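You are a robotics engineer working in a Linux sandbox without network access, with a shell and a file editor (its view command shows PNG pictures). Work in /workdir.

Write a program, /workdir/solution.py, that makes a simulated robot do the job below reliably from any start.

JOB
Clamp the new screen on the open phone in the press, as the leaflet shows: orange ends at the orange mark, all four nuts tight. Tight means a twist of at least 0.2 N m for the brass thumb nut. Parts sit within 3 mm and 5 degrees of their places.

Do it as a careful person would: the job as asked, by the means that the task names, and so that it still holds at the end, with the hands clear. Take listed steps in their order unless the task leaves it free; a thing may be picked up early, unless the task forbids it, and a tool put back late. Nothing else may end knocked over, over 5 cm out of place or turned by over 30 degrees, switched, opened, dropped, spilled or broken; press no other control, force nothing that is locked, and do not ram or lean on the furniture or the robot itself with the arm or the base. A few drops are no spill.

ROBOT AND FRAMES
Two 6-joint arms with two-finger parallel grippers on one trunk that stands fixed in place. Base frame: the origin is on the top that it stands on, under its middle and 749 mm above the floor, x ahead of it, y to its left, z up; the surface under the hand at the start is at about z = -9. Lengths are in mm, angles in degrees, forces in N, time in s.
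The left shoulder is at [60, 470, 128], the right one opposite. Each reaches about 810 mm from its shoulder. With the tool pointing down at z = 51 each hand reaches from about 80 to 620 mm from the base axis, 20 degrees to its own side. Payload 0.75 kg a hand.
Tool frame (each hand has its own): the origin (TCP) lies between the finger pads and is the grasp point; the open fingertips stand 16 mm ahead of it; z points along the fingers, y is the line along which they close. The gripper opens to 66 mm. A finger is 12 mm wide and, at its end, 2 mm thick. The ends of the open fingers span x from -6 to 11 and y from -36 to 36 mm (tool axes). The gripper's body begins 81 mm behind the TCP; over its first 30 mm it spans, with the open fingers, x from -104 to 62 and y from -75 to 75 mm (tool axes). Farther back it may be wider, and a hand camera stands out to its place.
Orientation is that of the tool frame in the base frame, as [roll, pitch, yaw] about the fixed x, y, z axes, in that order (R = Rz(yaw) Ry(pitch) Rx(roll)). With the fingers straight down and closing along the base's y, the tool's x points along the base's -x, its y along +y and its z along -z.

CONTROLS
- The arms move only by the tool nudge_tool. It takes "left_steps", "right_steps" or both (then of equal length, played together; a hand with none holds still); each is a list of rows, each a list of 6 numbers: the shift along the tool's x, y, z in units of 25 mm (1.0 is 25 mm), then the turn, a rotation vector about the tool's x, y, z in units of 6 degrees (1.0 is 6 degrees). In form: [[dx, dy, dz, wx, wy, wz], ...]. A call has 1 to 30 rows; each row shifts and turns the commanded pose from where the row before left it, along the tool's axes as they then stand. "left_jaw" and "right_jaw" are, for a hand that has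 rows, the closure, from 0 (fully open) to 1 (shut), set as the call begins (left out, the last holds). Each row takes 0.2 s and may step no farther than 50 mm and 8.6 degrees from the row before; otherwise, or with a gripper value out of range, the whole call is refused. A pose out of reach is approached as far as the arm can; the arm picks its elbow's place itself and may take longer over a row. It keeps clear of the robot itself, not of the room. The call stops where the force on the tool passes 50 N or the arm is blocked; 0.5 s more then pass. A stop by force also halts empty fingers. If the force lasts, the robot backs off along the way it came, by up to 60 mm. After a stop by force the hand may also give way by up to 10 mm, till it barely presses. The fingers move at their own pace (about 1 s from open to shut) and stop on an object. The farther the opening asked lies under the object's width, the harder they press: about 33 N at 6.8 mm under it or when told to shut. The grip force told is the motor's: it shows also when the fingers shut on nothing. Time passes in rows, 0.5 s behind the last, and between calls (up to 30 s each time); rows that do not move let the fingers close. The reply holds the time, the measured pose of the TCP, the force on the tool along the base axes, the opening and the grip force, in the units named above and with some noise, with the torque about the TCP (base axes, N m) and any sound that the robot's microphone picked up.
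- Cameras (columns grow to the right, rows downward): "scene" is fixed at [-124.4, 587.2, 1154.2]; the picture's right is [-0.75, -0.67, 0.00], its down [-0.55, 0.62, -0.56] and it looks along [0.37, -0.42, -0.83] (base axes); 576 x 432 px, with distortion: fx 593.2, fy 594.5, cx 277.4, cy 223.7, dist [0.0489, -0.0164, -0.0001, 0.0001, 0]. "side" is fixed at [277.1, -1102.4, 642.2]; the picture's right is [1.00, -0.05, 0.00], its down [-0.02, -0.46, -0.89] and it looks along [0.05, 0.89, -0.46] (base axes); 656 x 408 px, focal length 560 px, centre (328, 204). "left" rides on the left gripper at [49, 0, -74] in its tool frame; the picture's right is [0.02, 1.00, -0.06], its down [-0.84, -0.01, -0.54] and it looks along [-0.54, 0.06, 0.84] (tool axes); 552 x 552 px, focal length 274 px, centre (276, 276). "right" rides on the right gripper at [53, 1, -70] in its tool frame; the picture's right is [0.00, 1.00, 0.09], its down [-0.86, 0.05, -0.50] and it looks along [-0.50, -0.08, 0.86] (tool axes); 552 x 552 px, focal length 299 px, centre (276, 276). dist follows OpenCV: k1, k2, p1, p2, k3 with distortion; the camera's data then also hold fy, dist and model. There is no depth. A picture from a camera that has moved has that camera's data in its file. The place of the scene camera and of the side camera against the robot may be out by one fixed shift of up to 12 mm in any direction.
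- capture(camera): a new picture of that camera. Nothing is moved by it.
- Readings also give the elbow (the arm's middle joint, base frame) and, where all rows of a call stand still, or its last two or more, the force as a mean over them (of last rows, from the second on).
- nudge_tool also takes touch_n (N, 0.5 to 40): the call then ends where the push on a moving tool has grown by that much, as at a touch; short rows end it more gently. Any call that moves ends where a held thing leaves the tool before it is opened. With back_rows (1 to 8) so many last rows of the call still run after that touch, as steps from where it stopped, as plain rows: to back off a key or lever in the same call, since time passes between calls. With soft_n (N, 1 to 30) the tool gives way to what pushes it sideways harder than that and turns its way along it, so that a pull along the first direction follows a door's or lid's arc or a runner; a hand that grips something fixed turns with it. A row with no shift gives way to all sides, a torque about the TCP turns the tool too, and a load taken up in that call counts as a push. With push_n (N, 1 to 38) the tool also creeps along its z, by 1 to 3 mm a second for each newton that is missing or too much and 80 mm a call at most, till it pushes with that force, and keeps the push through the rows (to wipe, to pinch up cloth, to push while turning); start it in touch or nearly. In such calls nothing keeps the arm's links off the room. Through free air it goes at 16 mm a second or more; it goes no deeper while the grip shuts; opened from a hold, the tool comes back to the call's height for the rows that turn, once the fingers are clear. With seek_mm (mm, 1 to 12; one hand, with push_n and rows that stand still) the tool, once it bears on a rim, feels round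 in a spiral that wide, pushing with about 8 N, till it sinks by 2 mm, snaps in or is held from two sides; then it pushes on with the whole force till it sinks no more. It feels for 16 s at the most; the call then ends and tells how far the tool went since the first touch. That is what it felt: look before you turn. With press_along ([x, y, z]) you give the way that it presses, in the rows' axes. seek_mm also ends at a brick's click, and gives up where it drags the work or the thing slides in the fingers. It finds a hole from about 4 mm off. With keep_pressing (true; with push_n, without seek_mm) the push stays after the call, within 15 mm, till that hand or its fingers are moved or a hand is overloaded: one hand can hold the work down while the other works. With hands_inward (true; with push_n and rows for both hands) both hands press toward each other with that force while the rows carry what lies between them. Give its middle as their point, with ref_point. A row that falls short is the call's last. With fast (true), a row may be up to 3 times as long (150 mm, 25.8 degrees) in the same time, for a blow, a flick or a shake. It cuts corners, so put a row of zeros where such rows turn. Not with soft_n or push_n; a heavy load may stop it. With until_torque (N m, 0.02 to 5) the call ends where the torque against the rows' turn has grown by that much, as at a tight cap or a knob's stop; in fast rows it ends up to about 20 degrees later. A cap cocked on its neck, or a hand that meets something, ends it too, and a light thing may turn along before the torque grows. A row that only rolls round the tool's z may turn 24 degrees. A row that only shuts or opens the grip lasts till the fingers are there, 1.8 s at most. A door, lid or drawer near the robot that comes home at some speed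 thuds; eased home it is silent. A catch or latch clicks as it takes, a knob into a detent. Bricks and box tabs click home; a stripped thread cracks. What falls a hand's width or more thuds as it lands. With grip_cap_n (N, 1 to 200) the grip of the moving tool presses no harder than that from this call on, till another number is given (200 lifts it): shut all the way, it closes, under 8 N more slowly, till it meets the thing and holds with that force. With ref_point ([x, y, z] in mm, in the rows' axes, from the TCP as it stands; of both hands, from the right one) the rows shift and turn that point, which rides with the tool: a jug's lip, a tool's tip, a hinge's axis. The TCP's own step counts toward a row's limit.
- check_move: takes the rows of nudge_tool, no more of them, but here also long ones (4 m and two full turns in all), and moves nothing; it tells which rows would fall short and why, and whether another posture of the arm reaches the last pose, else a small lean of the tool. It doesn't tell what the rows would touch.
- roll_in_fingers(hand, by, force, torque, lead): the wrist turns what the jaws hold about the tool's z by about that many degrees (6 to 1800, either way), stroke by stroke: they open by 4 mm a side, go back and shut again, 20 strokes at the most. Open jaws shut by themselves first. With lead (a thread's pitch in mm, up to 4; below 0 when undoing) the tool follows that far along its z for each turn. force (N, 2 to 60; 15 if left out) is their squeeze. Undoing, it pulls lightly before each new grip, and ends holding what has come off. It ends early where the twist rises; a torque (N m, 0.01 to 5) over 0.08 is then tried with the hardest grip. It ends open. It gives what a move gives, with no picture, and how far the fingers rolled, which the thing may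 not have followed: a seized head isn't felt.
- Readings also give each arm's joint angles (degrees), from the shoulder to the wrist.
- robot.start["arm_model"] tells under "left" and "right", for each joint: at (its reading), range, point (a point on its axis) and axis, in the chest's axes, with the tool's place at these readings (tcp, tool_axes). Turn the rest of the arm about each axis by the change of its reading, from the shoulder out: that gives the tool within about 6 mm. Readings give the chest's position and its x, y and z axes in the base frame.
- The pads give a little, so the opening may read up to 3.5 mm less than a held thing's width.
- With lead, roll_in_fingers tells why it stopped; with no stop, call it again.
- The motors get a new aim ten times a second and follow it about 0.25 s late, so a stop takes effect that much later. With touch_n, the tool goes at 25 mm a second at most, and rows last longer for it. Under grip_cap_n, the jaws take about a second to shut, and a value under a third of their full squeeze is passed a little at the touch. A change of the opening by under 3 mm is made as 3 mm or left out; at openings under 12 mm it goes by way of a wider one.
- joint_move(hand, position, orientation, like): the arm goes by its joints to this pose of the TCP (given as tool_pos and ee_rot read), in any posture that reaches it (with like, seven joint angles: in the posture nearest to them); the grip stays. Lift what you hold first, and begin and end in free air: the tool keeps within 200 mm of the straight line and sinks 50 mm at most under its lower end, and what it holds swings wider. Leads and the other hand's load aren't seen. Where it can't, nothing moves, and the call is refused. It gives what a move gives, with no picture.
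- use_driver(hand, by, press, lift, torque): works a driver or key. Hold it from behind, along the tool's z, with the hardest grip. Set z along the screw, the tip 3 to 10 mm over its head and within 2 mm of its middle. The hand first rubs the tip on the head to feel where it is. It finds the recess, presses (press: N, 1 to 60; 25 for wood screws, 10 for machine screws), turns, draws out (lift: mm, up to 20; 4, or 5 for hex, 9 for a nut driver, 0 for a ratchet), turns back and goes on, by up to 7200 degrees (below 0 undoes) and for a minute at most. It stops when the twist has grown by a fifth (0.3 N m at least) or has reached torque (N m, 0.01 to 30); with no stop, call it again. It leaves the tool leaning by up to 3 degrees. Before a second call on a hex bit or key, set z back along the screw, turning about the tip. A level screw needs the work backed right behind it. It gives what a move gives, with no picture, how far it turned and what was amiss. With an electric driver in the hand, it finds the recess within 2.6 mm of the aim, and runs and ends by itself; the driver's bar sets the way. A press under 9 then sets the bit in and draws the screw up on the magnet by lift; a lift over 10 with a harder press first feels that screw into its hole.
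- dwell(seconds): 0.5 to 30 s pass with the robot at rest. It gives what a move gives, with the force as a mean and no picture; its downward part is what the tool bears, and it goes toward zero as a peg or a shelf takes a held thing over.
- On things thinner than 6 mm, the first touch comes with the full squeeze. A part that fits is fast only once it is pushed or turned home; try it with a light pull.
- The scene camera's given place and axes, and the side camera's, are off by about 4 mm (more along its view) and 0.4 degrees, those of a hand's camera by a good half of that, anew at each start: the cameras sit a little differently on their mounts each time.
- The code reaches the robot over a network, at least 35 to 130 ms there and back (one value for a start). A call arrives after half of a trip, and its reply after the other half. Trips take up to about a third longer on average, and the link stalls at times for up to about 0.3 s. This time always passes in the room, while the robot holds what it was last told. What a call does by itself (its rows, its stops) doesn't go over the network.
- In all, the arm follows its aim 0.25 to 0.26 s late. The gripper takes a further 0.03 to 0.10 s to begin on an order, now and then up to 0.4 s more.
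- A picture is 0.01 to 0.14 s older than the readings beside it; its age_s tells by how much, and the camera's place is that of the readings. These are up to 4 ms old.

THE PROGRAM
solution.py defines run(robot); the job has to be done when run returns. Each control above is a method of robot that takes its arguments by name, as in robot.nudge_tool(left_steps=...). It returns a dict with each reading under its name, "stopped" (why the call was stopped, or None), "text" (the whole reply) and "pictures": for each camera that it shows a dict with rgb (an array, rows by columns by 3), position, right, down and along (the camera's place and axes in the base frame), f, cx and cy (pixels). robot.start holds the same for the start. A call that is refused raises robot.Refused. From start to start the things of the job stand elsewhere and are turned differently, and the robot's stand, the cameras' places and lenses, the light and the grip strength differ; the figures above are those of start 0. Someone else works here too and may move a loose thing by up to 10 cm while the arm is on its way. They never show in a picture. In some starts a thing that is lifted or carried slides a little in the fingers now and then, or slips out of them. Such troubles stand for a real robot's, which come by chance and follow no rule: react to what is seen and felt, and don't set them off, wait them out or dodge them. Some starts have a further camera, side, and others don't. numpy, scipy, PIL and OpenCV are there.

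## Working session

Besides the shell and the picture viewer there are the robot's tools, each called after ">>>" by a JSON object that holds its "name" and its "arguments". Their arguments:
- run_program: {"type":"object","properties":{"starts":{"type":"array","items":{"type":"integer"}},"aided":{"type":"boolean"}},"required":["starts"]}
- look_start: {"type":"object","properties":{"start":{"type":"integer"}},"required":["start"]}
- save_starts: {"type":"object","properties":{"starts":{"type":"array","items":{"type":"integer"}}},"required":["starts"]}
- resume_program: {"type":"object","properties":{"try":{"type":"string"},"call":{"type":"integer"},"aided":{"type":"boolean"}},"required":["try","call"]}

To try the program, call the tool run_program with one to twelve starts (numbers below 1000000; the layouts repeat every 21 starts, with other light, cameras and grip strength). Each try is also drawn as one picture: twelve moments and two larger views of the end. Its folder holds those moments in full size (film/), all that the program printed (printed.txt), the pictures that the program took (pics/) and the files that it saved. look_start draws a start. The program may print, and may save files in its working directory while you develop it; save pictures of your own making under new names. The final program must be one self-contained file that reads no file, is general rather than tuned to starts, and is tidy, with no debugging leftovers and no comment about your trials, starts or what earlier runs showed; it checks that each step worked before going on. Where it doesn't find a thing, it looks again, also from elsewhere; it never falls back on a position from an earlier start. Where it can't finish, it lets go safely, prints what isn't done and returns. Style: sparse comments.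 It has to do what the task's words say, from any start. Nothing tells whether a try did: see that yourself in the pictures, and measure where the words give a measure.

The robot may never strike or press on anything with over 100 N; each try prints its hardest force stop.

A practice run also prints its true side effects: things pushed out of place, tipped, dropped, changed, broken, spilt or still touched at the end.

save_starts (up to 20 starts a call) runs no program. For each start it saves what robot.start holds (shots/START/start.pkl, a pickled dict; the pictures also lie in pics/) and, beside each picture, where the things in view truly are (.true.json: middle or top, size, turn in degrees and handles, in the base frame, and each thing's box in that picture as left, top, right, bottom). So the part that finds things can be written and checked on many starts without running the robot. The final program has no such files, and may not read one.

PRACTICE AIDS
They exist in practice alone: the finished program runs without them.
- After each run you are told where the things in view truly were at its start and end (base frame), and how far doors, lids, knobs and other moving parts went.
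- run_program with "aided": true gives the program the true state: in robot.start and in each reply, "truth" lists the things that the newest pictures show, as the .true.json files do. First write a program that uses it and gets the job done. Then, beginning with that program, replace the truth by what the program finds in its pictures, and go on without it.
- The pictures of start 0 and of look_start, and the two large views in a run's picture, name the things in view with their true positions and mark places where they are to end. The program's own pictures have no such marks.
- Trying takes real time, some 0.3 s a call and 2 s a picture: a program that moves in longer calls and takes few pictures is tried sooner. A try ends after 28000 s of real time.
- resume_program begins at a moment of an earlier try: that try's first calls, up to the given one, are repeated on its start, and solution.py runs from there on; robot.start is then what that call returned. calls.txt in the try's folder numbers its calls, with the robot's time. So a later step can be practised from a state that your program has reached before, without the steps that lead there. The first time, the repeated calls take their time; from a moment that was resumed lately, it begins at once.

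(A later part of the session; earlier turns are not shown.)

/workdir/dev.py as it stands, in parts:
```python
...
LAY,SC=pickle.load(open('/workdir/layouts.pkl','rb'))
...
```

```bash
cd /workdir && cat src/d_view.py src/e_arm.py src/f_world.py
```

```text
# ---------------------------------------------------------------- fitting shapes to pictures

def sample(image, uv):
    uv = np.ascontiguousarray(uv, np.float32)
    return cv2.remap(image, uv, None, cv2.INTER_LINEAR, borderMode=cv2.BORDER_CONSTANT)


class Fit:
    def __init__(self, T, score=0.0, count=0, info=None, scale=1.0):
        self.T, self.score, self.count, self.scale = T, score, count, scale
        self.info = np.zeros((6, 6)) if info is None else info


class View:
    """One picture. T is the camera's pose; `free` masks out what the hand covers."""

    def __init__(self, picture):
        self.rgb = np.ascontiguousarray(picture["rgb"], np.uint8)
        self.f = np.array([picture["f"], picture.get("fy", picture["f"])], float)
        self.c = np.array([picture["cx"], picture["cy"]], float) - 0.5
        self.k = np.array(picture.get("dist", [0, 0]), float)[:2]
        u, _, vt = np.linalg.svd(np.array([picture[k] for k in ("right", "down", "along")]).T)
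        self.T = pose(picture["position"], u @ vt)
        self.free = np.zeros(self.rgb.shape[:2], np.float32)
        self.free[3:-3, 3:-3] = 1
        soft = cv2.GaussianBlur(np.log(self.rgb.astype(np.float32) + 30), (0, 0), 0.8)
        self.gx = cv2.Scharr(soft, cv2.CV_32F, 1, 0, scale=1 / 32)
        self.gy = cv2.Scharr(soft, cv2.CV_32F, 0, 1, scale=1 / 32)
        self.grain = max(0.018, 3.5 * float(np.median(norm(self.gx[::4, ::4], axis=2))))

    def pixels(self, cam_pts):
        xy = cam_pts[..., :2] / np.maximum(cam_pts[..., 2:], 1.0)
        r2 = np.minimum((xy * xy).sum(-1, keepdims=True), 1.5)
        return xy * (1 + self.k[0] * r2 + self.k[1] * r2 * r2) * self.f + self.c

    def project(self, pts):
        return self.pixels(apply(inv(self.T), pts))

    def sees(self, pts):
        return sample(self.free, self.project(pts)[None])[0] > 0.9

    def cover(self, shape, T):
        for solid in shape.solids:
            hull = cv2.convexHull(self.project(apply(T, solid)).clip(-9000, 9000).astype(np.int32))
            cv2.fillConvexPoly(self.free, hull, 0)
            cv2.polylines(self.free, [hull], True, 0, 7)

    def strength(self, uv, normal):
        """Edge strength across the normal, and its worth between 0 and 1."""
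        gx, gy = sample(self.gx, uv), sample(self.gy, uv)
        nx, ny = normal[..., :1], normal[..., 1:]
        across = ((gx * nx + gy * ny) ** 2).sum(-1)
        along = ((gx * ny - gy * nx) ** 2).sum(-1)
        return np.sqrt(across), across / (across + 4 * along + self.grain ** 2) * sample(self.free, uv)

    def edges(self, shape, T, scale, others=()):
        """Visible edge points (part frame, scaled), their pixels, normals and weights."""
        eye = apply(inv(T), self.T[:3, 3]) / scale
        pts, tangent, weight = shape.samples(eye)
        keep = (weight > 0) & self.sees(apply(T, pts * scale))
        keep[keep] = ~shape.hides(eye, pts[keep])
        for other, at in others:
            local = apply(inv(at) @ T, pts[keep] * scale) / scale
            keep[keep] = ~other.hides(apply(inv(at), self.T[:3, 3]) / scale, local)
        self.kept = np.flatnonzero(keep)
        pts, tangent, weight = pts[keep] * scale, tangent[keep], weight[keep]
        M = inv(self.T) @ T
        uv = self.pixels(apply(M, pts))
        along = unit(self.pixels(apply(M, pts + 0.1 * tangent)) - uv)
        return pts, uv, along[:, ::-1] * [1, -1], weight

    def peaks(self, uv, normal, reach):
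        steps = np.arange(-reach - 1, reach + 1.1, 1.0)
        size, worth = self.strength(uv[:, None] + normal[:, None] * steps[:, None], normal[:, None])
        a, b, c = size[:, :-2], size[:, 1:-1], size[:, 2:]
        top = (b >= a) & (b > c)
        offset = steps[1:-1] + np.where(top, 0.5 * (a - c) / np.minimum(a - 2 * b + c, -1e-9), 0)
        rival = cv2.dilate(b, np.ones((1, 9), np.uint8)) + 1e-9
        return offset, worth[:, 1:-1] * top * np.sqrt(b / rival)

    def fit(self, shape, T, scale, sigma, blur=4.0, others=(), prior=None, pivot=None, stretch=0.0):
        """Pull the shape onto the picture's edges.

        sigma is how far the pose may be from `prior`, along and about the axes of `pivot`.
        """
        prior = T if prior is None else prior
        pivot = prior if pivot is None else pivot
        into = inv(pivot) @ prior
        cam = inv(self.T) @ pivot
        d = np.r_[untwist(inv(pivot) @ T @ inv(into)), 0.0]
        stiff = np.diag(1 / np.r_[sigma, max(stretch, 1e-5)] ** 2)
        while True:
            pts, uv, normal, weight = self.edges(shape, pivot @ twist(d) @ into, scale * (1 + d[6]), others)
            if len(pts) < 8:
                return Fit(T, scale=scale)
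            pts = pts / (1 + d[6])
            offset, worth = self.peaks(uv, normal, np.ceil(2.5 * blur))
            for _ in range(4):
                D = twist(d)
                arm = apply(into, pts * (1 + d[6])) @ D[:3, :3].T
                q = apply(cam, arm + D[:3, 3])
                gap = offset - ((self.pixels(q) - uv) * normal).sum(1)[:, None]
                like = worth * np.exp(-0.5 * (gap / blur) ** 2)
                total = like.sum(1) + 1e-9
                residual = (like * gap).sum(1) / total
                g = normal * self.f / q[:, 2:]
                g = np.c_[g, -(g * q[:, :2]).sum(1) / q[:, 2]] @ cam[:3, :3]
                J = np.c_[g, np.cross(arm, g) * DEG, (g * (pts @ (D @ into)[:3, :3].T)).sum(1)]
                w = weight * total / (total + 0.25) / (2.0 * blur) ** 2
                info = J.T @ (J * w[:, None])
                d += np.linalg.solve(info + stiff, J.T @ (w * residual) - stiff @ d)
            if blur <= 0.9:
                break
            blur = max(0.9, blur * 0.6)
        self.match = (self.kept, self.pixels(q) + normal * residual[:, None], normal, w)
        score = (weight * like.max(1)).sum() / weight.sum()
        return Fit(pivot @ twist(d) @ into, score, weight.sum(), info[:6, :6], scale * (1 + d[6]))

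    def search(self, shape, T, scale, shift, turns=(0,), step=1.5, others=(), count=3):
        """Slide and turn the shape in its own plane; the poses whose edges match best."""
        grid = np.arange(-shift, shift + 0.01, step)
        grid = level(np.stack(np.meshgrid(grid, grid), -1).reshape(-1, 2), 0)
        found = []
        for turn in turns:
            at = T @ pose(yaw=turn)
            pts, _, normal, weight = self.edges(shape, at, scale, others)
            if len(pts) < 8:
                continue
            some = np.linspace(0, len(pts) - 1, min(len(pts), 120)).astype(int)
            uv = self.pixels(apply(inv(self.T) @ at, pts[some] + grid[:, None]))
            worth = self.strength(uv, normal[None, some].astype(np.float32))[1]
            score = worth @ weight[some] / weight[some].sum()
            found += [(score[i], at @ pose(grid[i])) for i in np.argsort(-score)[:4 * count]]
        best = []
        for _, at in sorted(found, key=lambda item: -item[0]):
            if all(norm(untwist(inv(other) @ at) * [1, 1, 1, 0, 0, 0.3]) > 2 * step for other in best):
                best.append(at)
            if len(best) == count:
                break
        return best


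# ---------------------------------------------------------------- one arm

OPEN = 66.0
STIFFNESS = np.array([43, 265, 227, 78, 37, 10.4]) * 1000 * DEG


class Trouble(Exception):
    pass


class Arm:
    """Moves the true tool pose, making up for joint offsets, sag and friction."""

    def __init__(self, robot, side):
        self.robot, self.side = robot, side
        self.sign = 1 if side == "right" else -1
        shoulder = np.add(robot.start["arm_model"][side]["point"][1], np.round(robot.start["chest position"]))
        self.chain = Chain(shoulder, self.sign)
        self.errors = np.zeros(18)  # joint offsets, flex under weight, camera mount, shoulder
        self.slack = np.array([[0, 1.0, 0.65, 0, 0, 0], [0.35, 0.65, 0.5, 0.1, 0.25, 0.35]]).T
        self.slack_cov = np.tile(np.diag([0.3, 0.15]) ** 2, (6, 1, 1))
        self.read(robot.start)
        self.aim = None
        self.sigma = np.repeat([1.0, 2.5, 0.4, 2.5, 0.25, 4.0], 3)
        self.find_mount(View(robot.start["pictures"][side]))

    def read(self, reply):
        self.reply = reply
        self.width = reply[self.side + "_gripper_width"]
        q = np.delete(np.array(reply[self.side + "_joint angles"], float), 2)
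        R = Rotation.from_euler("xyz", reply[self.side + "_ee_rot"], degrees=True).as_matrix()
        T = self.chain.forward(q)
        gap = np.r_[reply[self.side + "_tool_pos"] - T[:3, 3], rotvec(R @ T[:3, :3].T)]
        J = self.jacobian(q)
        self.q = q + np.linalg.solve(J.T @ J + np.eye(6), J.T @ gap)

    def jacobian(self, q, point=None):
        T, points, axes = self.chain.frames(q)
        return np.c_[np.cross(axes, (T[:3, 3] if point is None else point) - points) * DEG, axes].T

    def loads(self, q):
        """How much the arm's weight pulls on each joint, as a share of the usual."""
        T, points, axes = self.chain.frames(q)
        mass = [0.4 * points[2] + 0.6 * points[3]] * 2 + [points[3]] + [T[:3, 3]] * 3
        return (np.cross(mass - points, -Z) * axes).sum(1) / [1, 350, 300, 200, 200, 1]

    def error_map(self, q):
        return np.c_[np.eye(6), self.loads(q)[:, None] * np.eye(3)[[0, 0, 1, 2, 2, 2]]]

    def tool(self, q=None):
        q = self.q if q is None else q
        return pose(self.errors[15:]) @ self.chain.forward(q + self.error_map(q) @ self.errors[:9])

    def camera(self, q=None):
        return self.tool(q) @ self.mount @ twist(self.errors[9:15])

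    def joints(self, T):
        q = self.chain.inverse(pose(-self.errors[15:]) @ T)
        return q - self.error_map(q - self.errors[:6]) @ self.errors[:9]

    def margin(self, T):
        """Degrees left to the nearest joint limit; below zero the pose is out of reach."""
        q = self.joints(T)
        return min((q - LOW).min(), (HIGH - q).min())

    def sag(self, q):
        return self.slack[:, 0] + [0, 1.0, 0.65, 0, 0, 0] * (self.loads(q) - 1) + [0, 0, 0, 0.5, 1.0, 0] * self.loads(q)

    def call(self, name, **args):
        self.read(getattr(self.robot, name)(**args))
        if self.reply["stopped"] or "short" in self.reply["text"]:
            self.aim = None

    def jump(self, q):
        """Joint move to an absolute aim."""
        aim = np.clip(q - self.sag(q), LOW - 1.5, HIGH + 1.5)
        T = self.chain.forward(aim)
        self.aim = aim
        try:
            self.call("joint_move", hand=self.side, position=T[:3, 3].tolist(), like=np.insert(aim, 2, 0).tolist(),
                      orientation=Rotation.from_matrix(T[:3, :3]).as_euler("xyz", degrees=True).tolist())
        except self.robot.Refused as refusal:
            self.aim = None
            raise Trouble(f"the {self.side} arm finds no way ({refusal})")

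    def send(self, aims, **extra):
        """Play a list of joint aims as rows."""
        rows, T = [], self.chain.forward(self.aim)
        for aim in aims:
            aim = np.clip(aim, LOW - 1.5, HIGH + 1.5)
            step = untwist(inv(T) @ self.chain.forward(aim))
            pieces = int(max(norm(step[:3]) / 45, norm(step[3:]) / 8)) + 1
            for k in range(1, pieces + 1):
                after = self.chain.forward(self.aim + (aim - self.aim) * k / pieces)
                rows.append((untwist(inv(T) @ after) / [25, 25, 25, 6, 6, 6]).tolist())
                T = after
            self.aim = aim
        for first in range(0, len(rows), 30):
            self.call("nudge_tool", **{self.side + "_steps": rows[first:first + 30]}, **extra)
            if self.aim is None:
                break

    def follow(self, path, rest=1, learn=True, force=None, **extra):
        """Lead the joints along a path, each aimed ahead by the width of its friction."""
        if self.aim is None:
            self.jump(self.q)
        if self.aim is None:
            raise Trouble(f"the {self.side} arm is blocked")
        start, last, way, run, aims = self.q, self.q, np.zeros(6), np.zeros(6), []
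        needed = np.abs(np.array(path) - start).max(0) > [0.02, 0.02, 0.03, 0.04, 0.04, 0.1]
        for q in path:
            new_way = np.where(np.abs(q - last) > 0.004, np.sign(q - last), way) * needed
            run = np.where(new_way == way, run, 0) + np.abs(q - last)
            way, last = new_way, q
            if not aims:
                aims.append(start - self.sag(start) + 0.8 * way * self.slack[:, 1])
            aims.append(q - self.sag(q) + way * self.slack[:, 1])
        if force is not None:
            aims.append(aims[-1] + self.jacobian(last)[:3].T @ force / DEG / STIFFNESS)
        self.send(aims + aims[-1:] * rest, **extra)
        if learn and self.aim is not None:
            self.learn(start, way, run)

    def learn(self, start, way, run):
        lag = self.q - self.aim - self.sag(self.q) + way * self.slack[:, 1]
        drift = min(0.2, 0.01 * np.abs(self.q - start).max()) + 0.015
        for j in range(6):
            self.slack_cov[j] += np.diag([drift, 0.4 * drift]) ** 2
            moved = abs(self.q[j] - start[j]) > 0.07
            if way[j] and (moved or (lag[j] * way[j] < 0 and run[j] > 0.04)):
                h = np.array([1, -way[j]])
                gain = self.slack_cov[j] @ h / (h @ self.slack_cov[j] @ h + 0.05 ** 2)
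                self.slack[j] += gain * np.clip(lag[j], -0.6, 0.6)
                self.slack_cov[j] -= np.outer(gain, h @ self.slack_cov[j])
        self.slack[:, 1] = self.slack[:, 1].clip(0, 1.6)

    def line(self, T, step, start=None, floor=None):
        """Joint angles along a straight line, kept above `floor`; the wrist rolls within its range."""
        start = self.q if start is None else start
        here, end = self.tool(start), self.joints(T)
        n = int(max(norm((T - here)[:3, 3]), 3 * np.abs(end - start).max()) / step) + 1
        path = []
        for share in np.arange(1, n) / n:
            q = start + share * (end - start)
            between, R = here + share * (T - here), self.tool(q)[:3, :3]
            R = rot(np.cross(R[:, 2], unit(between[:3, 2])) / DEG) @ R
            if floor:
                between[2, 3] = max(between[2, 3], floor(between[:3, 3]))
            path.append(np.r_[self.joints(pose(between[:3, 3], R))[:5], q[5]])
        return path + [end]

    def glide(self, T, step=12.0, **options):
        self.follow(self.line(T, step), **options)

    def settle(self, T, tolerance=0.4, tries=4):
        for _ in range(tries):
            here = self.tool()
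            miss = (T[:3, 3] - here[:3, 3]) * [1, 1, 0.5]
            if norm(miss) < tolerance and norm(rotvec(T @ inv(here))) < tolerance:
                break
            self.glide(T)

    def play(self, rows, **extra):
        if self.aim is None:
            self.jump(self.q)
        self.call("nudge_tool", **{self.side + "_steps": rows}, **extra)

    def jaws(self, width, squeeze=200, rows=4):
        closure = float(np.clip(1 - width / OPEN, 0, 1))
        self.play([[0] * 6] * rows, grip_cap_n=squeeze, **{self.side + "_jaw": closure})

    def roll(self, angle, step=24.0, **extra):
        """Turn about the fingers' axis alone; clockwise from above is positive."""
        n = int(abs(angle) / step) + 1
        self.play([[0, 0, 0, 0, 0, float(angle / n / 6)]] * n, **extra)
        if self.aim is not None:
            self.aim = self.aim + np.eye(6)[5] * self.sign * angle

    def look(self, reply=None):
        view = View((reply or self.robot.capture(camera=self.side))["pictures"][self.side])
        view.arm, view.q, view.T = self, self.q, self.camera()
        view.cover(finger_shape(self.width), self.tool())
        return view

    def find_mount(self, view):
        """Where the camera sits on the hand, from the open fingers in its picture."""
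        self.mount = view.T = inv(self.chain.forward(self.q)) @ view.T
        fingers = finger_shape(self.width)
        sight = pose(R=self.mount[:3, :3])
        starts = [sight @ pose(p) @ inv(sight) for p in itertools.product((-3, 0, 3), repeat=3)]
        best = max((view.fit(fingers, T, 1, [2.5, 2.5, 2.5, 0.2, 0.2, 0.2], 4, prior=np.eye(4)) for T in starts),
                   key=lambda fit: fit.score)
        if best.score > 0.6:
            self.mount = inv(best.T) @ self.mount
            self.sigma[9:12] = 0.5


# ---------------------------------------------------------------- calibration

class Spot:
    """Where a part lies flat: x, y, height over the table (unscaled) and yaw."""

    def __init__(self, x, y, lift, yaw, doubt=0.05):
        self.value = np.array([x, y, lift, yaw], float)
        self.prior, self.sigma = self.value.copy(), np.array([30, 30, doubt, 30])


class Sighting:
    """A part's pose against a hand camera. Of a rough one, distance and tilt count for little."""

    def __init__(self, spot, view, fit, rough=False):
        self.spot, self.arm, self.q = spot, view.arm, view.q
        self.seen, self.scale = inv(view.T) @ fit.T, fit.scale
        noise = np.diag([0.25, 0.25, 0.25, 0.15 + 5 * rough, 0.15 + 5 * rough, 0.15]) ** 2
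        ray = unit(inv(self.seen)[:3, 3])
        noise[:3, :3] += rough * np.outer(ray, ray) * 30 ** 2
        self.info = np.linalg.solve(np.eye(6) + fit.info @ noise, fit.info)


class World:
    """Solves for the arms' errors, the table's height, the kit's size and the spots together."""

    def __init__(self, arms):
        self.arms, self.sightings = arms, []
        self.table, self.scale = -5.0, 1.0

    def pose(self, spot):
        x, y, lift, yaw = spot.value
        return pose([x, y, self.table + lift * self.scale], yaw=yaw)

    def residual(self, sighting):
        """A sighting's miss, and its change with the arm's errors, table and scale, and the spot."""
        arm, camera = sighting.arm, sighting.arm.camera(sighting.q)
        seen = camera @ pose(sighting.seen[:3, 3] * self.scale / sighting.scale, sighting.seen[:3, :3])
        ray, spread = seen[:3, 3] - camera[:3, 3], arm.error_map(sighting.q)
        J = np.zeros((6, 24))
        J[:, :9] = -arm.jacobian(sighting.q + spread @ arm.errors[:9], seen[:3, 3]) @ spread
        J[:3, 9:12] = J[3:, 12:15] = -camera[:3, :3]
        J[:3, 12:15] = -np.cross(camera[:3, :3].T, ray).T * DEG
        J[:3, 15:18] = -np.eye(3)
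        J[:3, 19] = Z * sighting.spot.value[2] - ray / self.scale
        J[2, 18] = J[0, 20] = J[1, 21] = J[5, 23] = 1
        J[2, 22] = self.scale
        return untwist(inv(seen) @ self.pose(sighting.spot)), np.kron(np.eye(2), seen[:3, :3].T) @ J

    def solve(self, rounds=4):
        spots = list(dict.fromkeys(s.spot for s in self.sightings))
        prior = np.concatenate([np.zeros(36), [-5, 1]] + [s.prior for s in spots])
        sigma = np.concatenate([a.sigma for a in self.arms] + [[8, 0.06]] + [s.sigma for s in spots])
        for left in range(rounds, 0, -1):
            x = np.concatenate([a.errors for a in self.arms] + [[self.table, self.scale]] + [s.value for s in spots])
            H, g = np.diag(sigma ** -2), (x - prior) / sigma ** 2
            for s in self.sightings:
                r, J = self.residual(s)
                at = np.r_[18 * self.arms.index(s.arm) + np.arange(18), 36, 37, 38 + 4 * spots.index(s.spot) + np.arange(4)]
                s.misfit = r @ s.info @ r
                JW = J.T @ s.info / (1 + s.misfit / (10 * 6 ** max(0, left - 2)))
                H[np.ix_(at, at)] += JW @ J
                g[at] += JW @ r
            x -= np.linalg.solve(H, g)
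            self.arms[0].errors, self.arms[1].errors, (self.table, self.scale) = x[:18], x[18:36], x[36:38]
            for spot, value in zip(spots, x[38:].reshape(-1, 4)):
                spot.value = value
        self.cov = np.linalg.inv(H)
```

```bash
cd /workdir && cat dev.py c1.py x3.py x1.py mont.py
```

```text
import glob,pickle,sys,time,os
for f in sorted(glob.glob('/workdir/src/*.py')): exec(compile(open(f).read(),f,'exec'))
from mont import mont
np.set_printoptions(precision=2, suppress=True, linewidth=170)
def overlay(v,items,k=2,crop=None):
    im=cv2.resize(v.rgb[...,::-1],None,fx=k,fy=k,interpolation=cv2.INTER_CUBIC)
    for shape,T,s,*o in items:
        _,uv,n,w=v.edges(shape,T,s,*o)
        for p in uv: cv2.circle(im,tuple(np.round(((p+.5)*k-.5)*16).astype(int)),14,(0,255,0) if shape is items[0][0] else (255,0,255),-1,cv2.LINE_AA,4)
    if crop is not None:
        c=np.clip(np.array(crop[0]).astype(int)-crop[1],0,552-2*crop[1])*k;im=im[c[1]:c[1]+2*crop[1]*k,c[0]:c[0]+2*crop[1]*k]
    return im
def rect(v,T,s,z,L,W,k):
    g=np.stack(np.meshgrid((np.arange(L*k)+.5)/k-L/2,W/2-(np.arange(W*k)+.5)/k),-1)
    p=np.concatenate([g,np.full(g.shape[:2]+(1,),z)],-1)*s
    im=sample(v.rgb[...,::-1].copy(),v.project(apply(T,p)))
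    return im
def ticks(im,L,W,k):
    im=im.copy()
    for x in range(-100,101,10):
        u=int((x+L/2)*k);cv2.line(im,(u,0),(u,8),(0,255,255));cv2.putText(im,str(x),(u-10,20),0,.35,(0,255,255))
        w=int((W/2-x)*k);cv2.line(im,(0,w),(8,w),(0,255,255));cv2.putText(im,str(x),(10,w+4),0,.35,(0,255,255))
        for y in range(-100,101,10): cv2.circle(im,(u,int((W/2-y)*k)),1,(0,255,255),-1)
    return im
def tpose(t): return pose([*t['centre'][:2],t['foot_top_z'][0]],yaw=t['yaw'])
class Rb: pass
def load(D):
    st,calls=pickle.load(open(D+'/calls.pkl','rb'));r=Rb();r.start=st
    files=[f for f in sorted(glob.glob(D+'/pics/*.png'),key=lambda f:int(os.path.basename(f).split('_')[0])) if not os.path.basename(f).startswith('000')]
    k=0
    for n,kw,o in calls:
        if n=='capture' and not isinstance(o,str):
            if k<len(files): o['file']=files[k]
            k+=1
    return r,calls
def picture(o):
    c=list(o['pictures'])[0];return dict(o['pictures'][c],rgb=cv2.imread(o['file'])[...,::-1])
def last(k=1): return sorted(glob.glob('/workdir/runs/*'),key=lambda f:int(os.path.basename(f).split('_')[0]))[-k]
def replay(D):
    """arms, list of (view, truth)"""
    r,calls=load(D);arms=[Arm(r,'left'),Arm(r,'right')];views=[]
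    for n,kw,o in calls:
        if isinstance(o,str): continue
        if n=='capture':
            if kw['camera'] not in('left','right') or 'file' not in o: continue
            A=arms[kw['camera']=='right'];v=A.look({'pictures':{A.side:picture(o)}});v.truth=o.get('truth');v.file=o['file'];v.width=A.width;views.append(v)
        elif 'left_tool_pos' in o:
            for A in arms: A.read(o)
    return r,arms,views
LAY,SC=pickle.load(open('/workdir/layouts.pkl','rb'))
DS=['runs/006_start3']+[f'runs/010_start{k}' for k in (1,4,5,7,8,10,13,15,16,18)]
def mkview(a):
    C=a['cam'];v=View(dict(rgb=cv2.imread(a['file'])[...,::-1],f=a['f'][0],cx=276,cy=276,position=C[:3,3],right=C[:3,0],down=C[:3,1],along=C[:3,2]));v.free=np.unpackbits(a['free']).reshape(552,552).astype(np.float32);return v
from dev import *
SH={'press base':press_shape(),'blue end nest':nest_shape(),'red bed block':slab_shape(44,36,8,3),'open phone body':slab_shape(124,58,7,8),'new screen':slab_shape(124,58,2.8,8),'green rubber pad':slab_shape(123,57,8,6.6),'pressure plate':slab_shape(123.3,57.4,6,6.6),'black cross bar':bar_shape(),'brass thumb nut':nut_shape()}
def calib(D,verbose=False):
    k=int(D.split('start')[1])%21
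    r,arms,views=replay(D);W=World(arms);TR=[t for t in LAY[k] if t['name'] in SH]
    tz=[t for t in r.start['truth'] if t['name']=='press base'][0]['foot_top_z'][0]
    for t in TR: t['spot']=Spot(*t['centre'][:2],*((11.5,t['yaw'],2) if t['name'] in('open phone body','new screen','pressure plate') else (0,t['yaw'])))
    b=[t for t in TR if t['name']=='press base'][0];S=SH['press base'];W.scale=SC[k]
    for v in views[4:9]+views[-5:]:
        v.T=v.arm.camera(v.q);T=W.pose(b['spot'])
        fs=[v.fit(S,c,W.scale,[5,5,8,4,4,4],4) for c in v.search(S,T,W.scale,30,range(-8,9,2),2,count=6)]
        if not fs: continue
        f=max(fs,key=lambda f:f.score);f=v.fit(S,f.T,W.scale,[5,5,8,4,4,4],2)
        if verbose: print(v.file,f.score,f.count)
        if f.score>.45: W.sightings.append(Sighting(b['spot'],v,f));W.solve()
    print(D,'base only',len(W.sightings),'table',round(W.table-tz,2),'scale',round(W.scale/SC[k],4),b['spot'].value-b['spot'].prior,np.array([s.misfit for s in W.sightings]))
    for v in views:
        for t in TR:
            if t is b: continue
            v.T=v.arm.camera(v.q);S=SH[t['name']];T=W.pose(t['spot'])
            if len(v.edges(S,T,W.scale)[0])<30: continue
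            fs=[v.fit(S,c,W.scale,[5,5,5,4,4,4],2.5) for c in v.search(S,T,W.scale,6,(0,),1,count=2)]
            f=max(fs,key=lambda f:f.score);f=v.fit(S,f.T,W.scale,[25,25,25,14,14,14],1.2)
            if f.score>.6 and norm(f.T[:3,3]-v.T[:3,3])<420 and t['spot'].prior[2]==0:
                f=v.fit(S,f.T,W.scale,[5,5,.3,.2,.2,4],1.5,prior=pose([*f.T[:2,3],T[2,3]],yaw=yaw_of(f.T)));s=Sighting(t['spot'],v,f)
                u=unit(apply(inv(f.T),v.T[:3,3]));N=Sighting.NOISE+np.diag([0,0,0,5,5,0])**2;N[:3,:3]+=np.outer(u,u)*30**2;s.info=np.linalg.solve(np.eye(6)+f.info@N,f.info)
                s.t=t;s.v=v;s.f=f;W.sightings.append(s)
    W.solve(6)
    print('  all',len(W.sightings),'table',round(W.table-tz,2),'scale',round(W.scale/SC[k],4),'misfit',np.percentile([s.misfit for s in W.sightings],[25,50,75,90]))
    for A in arms: print('  ',A.errors)
    print('   sd',np.sqrt(np.diag(W.cov))[36:38]*[1,100])
    e=np.array([t['spot'].value-t['spot'].prior for t in TR if t['spot'].prior[2]==0])[:,:2];print('   pos',e.mean(0),e.std(0))
    for v in views: v.T=v.arm.camera(v.q)
    return W,views,TR
if __name__=='__main__':
    for D in DS: t=time.time();calib(D);print(time.time()-t)
TN={'press base':PRESS,'blue end nest':NEST,'red bed block':BED,'open phone body':PHONE,'new screen':SCREEN,'green rubber pad':PAD,'pressure plate':PLATE,'black cross bar':BAR,'brass thumb nut':NUT}
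def run(robot):
    L,R=arms=[Arm(robot,'left'),Arm(robot,'right')];W=World(arms);A=L
    tb=[t for t in robot.start['truth'] if t['name']=='press base'][0];W.scale=tb['size'][0]/180
    base=Spot(*tb['centre'][:2],0,tb['yaw']);b=W.pose(base)[:3,3]
    R.jump(R.joints(tool_down([300,-470,230],0)))
    out=unit((b-A.chain.shoulder)*[1,1,0]);head=np.degrees(np.arctan2(out[1],out[0]));S=PRESS.shape
    for turn,lean,dist in((0,0,230),(0,25,200),(80,12,210),(-80,12,210),(-150,25,200)):
        for extra in range(0,40,4):
            Rm=rot(np.cross(out,Z)*(lean+extra))@tool_down(Z,head+turn)[:3,:3]
            T=pose(b+Z*15-Rm@(A.mount[:3,3]+unit(np.array([-.33,0,.94]))*dist),Rm)
            if A.margin(T)>3: break
        A.glide(T,40);v=A.look()
        f=max([v.fit(S,c,W.scale,[5,5,8,4,4,4],4) for c in v.search(S,W.pose(base),W.scale,30,range(-8,9,2),2,count=6)],key=lambda f:f.score);f=v.fit(S,f.T,W.scale,[5,5,8,4,4,4],2)
        W.sightings.append(Sighting(base,v,f));W.solve();dbg('cal',f.score,W.table,W.scale)
    def tr(name,near):
        c=[t for t in SPY.truth if t['name']==name]
        return min(c,key=lambda t:norm(np.array(t['centre'][:2])-near[:2])) if c else None
    def rel(T): return untwist(inv(goal)@T)
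    nuts=[t for t in robot.start['truth'] if t['name']=='brass thumb nut' and norm(np.array(t['centre'][:2])-[60,470])>190][:1]
    studs=sorted(STUDS,key=lambda p:norm(apply(W.pose(base),[*p,0])-A.chain.shoulder))
    for i,(t,stud) in enumerate(zip(nuts,studs)):
        s=W.scale;N=pose([*t['centre'][:2],W.table]);yaw=-45
        G=lambda N,h:tool_down(N[:3,3]+Z*(16.5+h),yaw)
        A.glide(G(N,80),30);A.jaws(42)
        for h in (25,0):
            v=A.look();c=v.search(NUT.shape,N,s,100 if h else 6,step=2)
            f=max([v.fit(NUT.shape,T,s,[4,4,.7,.3,.3,.1],3) for T in c],key=lambda f:f.score);dbg('nut',f.score,f.T[:3,3]-N[:3,3]);N=pose(f.T[:3,3])
            A.glide(G(N,h or 12));A.settle(G(N,h or 12))
        A.glide(G(N,0),4);A.settle(G(N,0));dbg('at grasp',untwist(inv(G(N,0))@A.tool()))
        held=inv(A.tool())@pose(N[:3,3],yaw=yaw)
        A.jaws(0,20,8);dbg('width',A.width,27*s,A.reply['left_grasp_force'])
        A.glide(G(N,90));v=A.look();f=v.fit(NUT.shape,A.tool()@held,s,[2,2,1,1,2,.1],6);dbg('held',untwist(inv(held)@inv(A.tool())@f.T),f.score,(inv(A.tool())@f.T)[:3,3]);held=inv(A.tool())@f.T
        goal=pose(apply(W.pose(base),np.array([*stud,STUD_TOP])*s),yaw=head)
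        if A.margin(raised(goal,25)@inv(held))<0: dbg('far');A.glide(G(N,0));A.jaws(42);A.glide(G(N,90));continue
        A.glide(raised(goal,25)@inv(held),25);v=A.look()
        f=v.fit(S,W.pose(base),s,[2,2,2,1,1,1],3,others=[(NUT.shape,A.tool()@held)]);dbg('base',f.score,f.count,untwist(inv(W.pose(base))@f.T))
        W.sightings.append(Sighting(base,v,f));W.solve()
        g2=pose(apply(f.T,np.array([*stud,STUD_TOP])*s),yaw=head);dbg('stud shift',rel(g2));goal=g2
        off=pose([0,0,0]);T=goal@off@inv(held)
        A.glide(raised(T,2.5),5);A.settle(raised(T,2.5),.3,6);dbg('above',rel(A.tool()@held),A.reply['left_wrist_force']);A.look()
        for d in (0,-2,-4):
            A.glide(raised(T,d),2,learn=False);dbg('down',d,rel(A.tool()@held),A.reply['left_wrist_force'])
        A.look();dbg(tr('brass thumb nut',goal[:3,3]))
        def st(tag):
            t=tr('brass thumb nut',goal[:3,3]);b=tr('press base',goal[:3,3])
            dbg(tag,(A.tool()[:3,3]-goal[:3,3]),'w',A.width,A.reply['left_grasp_force'],'q6',round(A.q[5],1),'lag',A.aim is not None and round(A.aim[5]-A.q[5],2),'tq',A.reply['left_torque'][2],A.reply['left_wrist_force'],'nut',t['yaw'],t['tilt'],t['foot_top_z'],'base',b['centre'],b['yaw'],SPY.t)
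        def at(roll,dz):
            q=A.joints(tool_down(goal[:3,3]+Z*(16.5+dz),head));q[5]=roll*A.sign;return A.tool(q)
        A.roll(160-A.sign*A.q[5],12);st('first')
        for k in range(4):
            A.jaws(27*s+10,200,2);A.roll(-320);A.settle(at(-160,-min(3.5+k*.9,10)),.8,2)
            A.jaws(0,20);A.roll(320,until_torque=.15);st('turn')
        ex=4.5;ee=lambda r,dz:at(r,dz)@pose([-ex,0,0])
        for k in range(40):
            if A.sign*A.q[5]>135: A.jaws(27*s+10,200,2);A.roll(-160-A.sign*A.q[5]);A.settle(ee(-160,-8.5),.8,2);A.jaws(0,200)
            A.follow([A.joints(ee(A.sign*A.q[5]+d,-8.5)) for d in(6,12,18,24)],rest=4,learn=False);st('slow')
            if A.aim is None or A.reply['left_torque'][2]>.2: break
        for ex,dz in((4.5,-8.5),(2,-8.5),(7,-8.5),(4,-15)):
            A.jaws(27*s+10,200,2);A.roll(-A.sign*A.q[5]);A.settle(ee(0,dz),.6,3);A.jaws(0,200);st('firm');log=[]
            for k in range(12):
                A.follow([A.joints(ee(2.5*k+2.5,dz))],rest=4,learn=False);log.append([A.reply['left_torque'][2],A.width,tr('brass thumb nut',goal[:3,3])['yaw']])
            dbg('step',ex,dz,*np.array(log).T[:2],np.array(log)[:,2].astype(int));st('step')
        A.jaws(42);v=A.look()
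        f=max([v.fit(S,c,W.scale,[5,5,1,.5,.5,4],4) for c in v.search(S,W.pose(base),W.scale,20,range(-12,13,2),2,count=6)],key=lambda f:f.score)
        dbg('base now',f.score,untwist(inv(W.pose(base))@f.T));base=Spot(*f.T[:2,3],0,yaw_of(f.T))
        A.jaws(42)
        A.glide(raised(A.tool(),50))
def run(robot):
    L,R=Arm(robot,'left'),Arm(robot,'right')
    b=np.array([t for t in robot.start['truth'] if t['name']=='press base'][0]['centre'])*[1,1,0]
    park=lambda A:A.jump(A.joints(tool_down([300,-470*A.sign,230],0)))
    def shot(A,T):
        if A.margin(T)<0: dbg('unreachable',T[:3,3]);return
        try: A.jump(A.joints(T))
        except Trouble: return
        A.follow([A.q],rest=0);A.look()
    park(L)
    for A,poses in((R,[(330,-250,220,0,0),(370,-100,220,0,10),(200,-180,220,0,0),(270,-60,220,60,5)]),(L,[(400,360,220,0,0),(480,340,230,0,15),(220,400,220,-60,-10),(130,250,220,-90,0),(220,220,220,0,0),(380,180,220,0,5),(280,100,220,-60,5)])):
        for x,y,z,yaw,pitch in poses: shot(A,tool_down([x,y,z],yaw,pitch))
        out=unit((b-A.chain.shoulder)*[1,1,0]);head=np.degrees(np.arctan2(out[1],out[0]))
        for turn,lean,dist in((0,0,230),(0,25,200),(80,12,210),(-80,12,210),(-150,25,200)):
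            for extra in range(0,40,4):
                Rm=rot(np.cross(out,Z)*(lean+extra))@tool_down(Z,head+turn)[:3,:3]
                T=pose(b+Z*10-Rm@(A.mount[:3,3]+unit(np.array([-.33,0,.94]))*dist),Rm)
                if A.margin(T)>3: shot(A,T);break
        park(A)
import sys,cv2,numpy as np,glob
def mont(files,cols,scale,out='v/a.png',flip=True):
    ims=[]
    for f in files:
        im=cv2.imread(f) if isinstance(f,str) else f
        if flip: im=im[::-1,::-1]
        im=cv2.resize(im,None,fx=scale,fy=scale,interpolation=cv2.INTER_CUBIC if scale>1 else cv2.INTER_AREA)
        if isinstance(f,str): cv2.putText(im,f.split('/')[-1][:-4],(4,16),0,.5,(0,255,255),1)
        ims.append(im)
    while len(ims)%cols: ims.append(ims[0]*0)
    cv2.imwrite(out,np.vstack([np.hstack(ims[i:i+cols]) for i in range(0,len(ims),cols)]))
if __name__=='__main__': mont(sys.argv[3:],int(sys.argv[1]),float(sys.argv[2]))
```

```bash
cd /workdir && ls runs/010_start7/pics | head -40 && python3 mont.py 4 0.7 $(ls runs/010_start7/pics/*.png | grep -v 000_ | head -16) && cat r1.py && python3 -c "
from dev import *
for t in LAY[7]: print({k:v for k,v in t.items() if k in ('name','centre','size','yaw','foot_top_z')})"
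```

```text
000_left.json
000_left.png
000_right.json
000_right.png
000_scene.json
000_scene.png
000_side.json
000_side.png
004_right.json
004_right.png
008_right.json
008_right.png
011_right.json
011_right.png
015_right.json
015_right.png
018_right.json
018_right.png
022_right.json
022_right.png
025_right.json
025_right.png
029_right.json
029_right.png
032_right.json
032_right.png
037_left.json
037_left.png
040_left.json
040_left.png
044_left.json
044_left.png
047_left.json
047_left.png
051_left.json
051_left.png
054_left.json
054_left.png
058_left.json
058_left.png
from dev import *
import json
r,calls=load(DS[1]);arms=[Arm(r,'left'),Arm(r,'right')]
for k in range(21):
    s=SC[k];B=tpose([t for t in LAY[k] if t['name']=='press base'][0]);line=f'{k:2} yaw{yaw_of(B):5.0f} '
    goals={'red bed block':([pose([0,0,12])],(0,90,180,270),(0,180)),'blue end nest':([pose([68*s,0,25]),pose([-68*s,0,25],yaw=180)],(90,270),(0,)),'open phone body':([pose([0,0,20])],(0,180),(0,)),'new screen':([pose([0,0,27])],(0,180),(0,)),'green rubber pad':([pose([0,0,30])],(0,180),(0,180)),'pressure plate':([pose([0,0,38])],(0,180),(0,180)),'black cross bar':([pose([38*s,0,44]),pose([-38*s,0,44])],(90,270),(0,180))}
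    for t in LAY[k]:
        if t['name'] not in goals: continue
        G,yaws,sym=goals[t['name']];line+=' '+t['name'].split()[-1][:3]+':'
        for g in G:
            best=None
            for p in sorted(range(-40,41,5),key=abs):
                for A in arms:
                    for y in yaws:
                        for f in sym:
                            grip=tool_down([0,0,2],y,p)@pose([-4.4,0,-14.5])
                            if best is None and all(A.margin(raised(T@grip,h))>2 for T in(tpose(t),B@g@pose(yaw=f)) for h in(0,45)): best=A.side[0].upper()+str(abs(p))
                if best: break
            line+=f'{best or "--":3}'
    print(line)
for k in list(range(0,8))+list(range(21,29)):
    J=json.load(open(glob.glob(f'shots/{k}/pics/*scene*.true.json')[0]));J=J if isinstance(J,list) else J['things']
    print(k,[(t['name'],t.get('centre'),t.get('size'),t.get('yaw')) for t in J if 'leaflet' in t['name'] or 'glue' in t['name'] or 'rest' in t['name']])
{'name': 'press base', 'centre': [272.0, 36.0, 27.0], 'size': [182.0, 126.0, 64.0], 'yaw': -152.0, 'foot_top_z': [-5.0, 59.0]}
{'name': 'blue end nest', 'centre': [47.0, 150.0, 10.0], 'size': [25.0, 71.0, 29.0], 'yaw': -14.0, 'foot_top_z': [-5.0, 25.0]}
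{'name': 'blue end nest', 'centre': [529.0, 275.0, 10.0], 'size': [25.0, 71.0, 29.0], 'yaw': -82.0, 'foot_top_z': [-5.0, 25.0]}
{'name': 'red bed block', 'centre': [397.0, 98.0, -1.0], 'size': [45.0, 36.0, 8.0], 'yaw': 150.0, 'foot_top_z': [-5.0, 3.0]}
{'name': 'open phone body', 'centre': [264.0, -217.0, 10.0], 'size': [126.0, 59.0, 7.0], 'yaw': -107.0, 'foot_top_z': [6.0, 14.0]}
{'name': 'new screen', 'centre': [350.0, -229.0, 8.0], 'size': [126.0, 59.0, 3.0], 'yaw': -99.0, 'foot_top_z': [6.0, 9.0]}
{'name': 'green rubber pad', 'centre': [468.0, -40.0, -1.0], 'size': [125.0, 58.0, 8.0], 'yaw': -93.0, 'foot_top_z': [-5.0, 3.0]}
{'name': 'pressure plate', 'centre': [443.0, -237.0, 10.0], 'size': [125.0, 58.0, 6.0], 'yaw': -70.0, 'foot_top_z': [6.0, 13.0]}
{'name': 'black cross bar', 'centre': [381.0, -65.0, 0.0], 'size': [18.0, 117.0, 9.0], 'yaw': -166.0, 'foot_top_z': [-5.0, 4.0]}
{'name': 'black cross bar', 'centre': [450.0, 188.0, 0.0], 'size': [18.0, 117.0, 9.0], 'yaw': 7.0, 'foot_top_z': [-5.0, 4.0]}
{'name': 'brass thumb nut', 'centre': [331.0, 258.0, 2.0], 'size': [27.0, 27.0, 14.0], 'yaw': -41.0, 'foot_top_z': [-5.0, 10.0]}
{'name': 'brass thumb nut', 'centre': [158.0, 362.0, 2.0], 'size': [27.0, 27.0, 14.0], 'yaw': -143.0, 'foot_top_z': [-5.0, 10.0]}
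{'name': 'brass thumb nut', 'centre': [393.0, 202.0, 2.0], 'size': [27.0, 27.0, 14.0], 'yaw': 126.0, 'foot_top_z': [-5.0, 10.0]}
{'name': 'brass thumb nut', 'centre': [223.0, 263.0, 2.0], 'size': [27.0, 27.0, 14.0], 'yaw': -176.0, 'foot_top_z': [-5.0, 10.0]}
```

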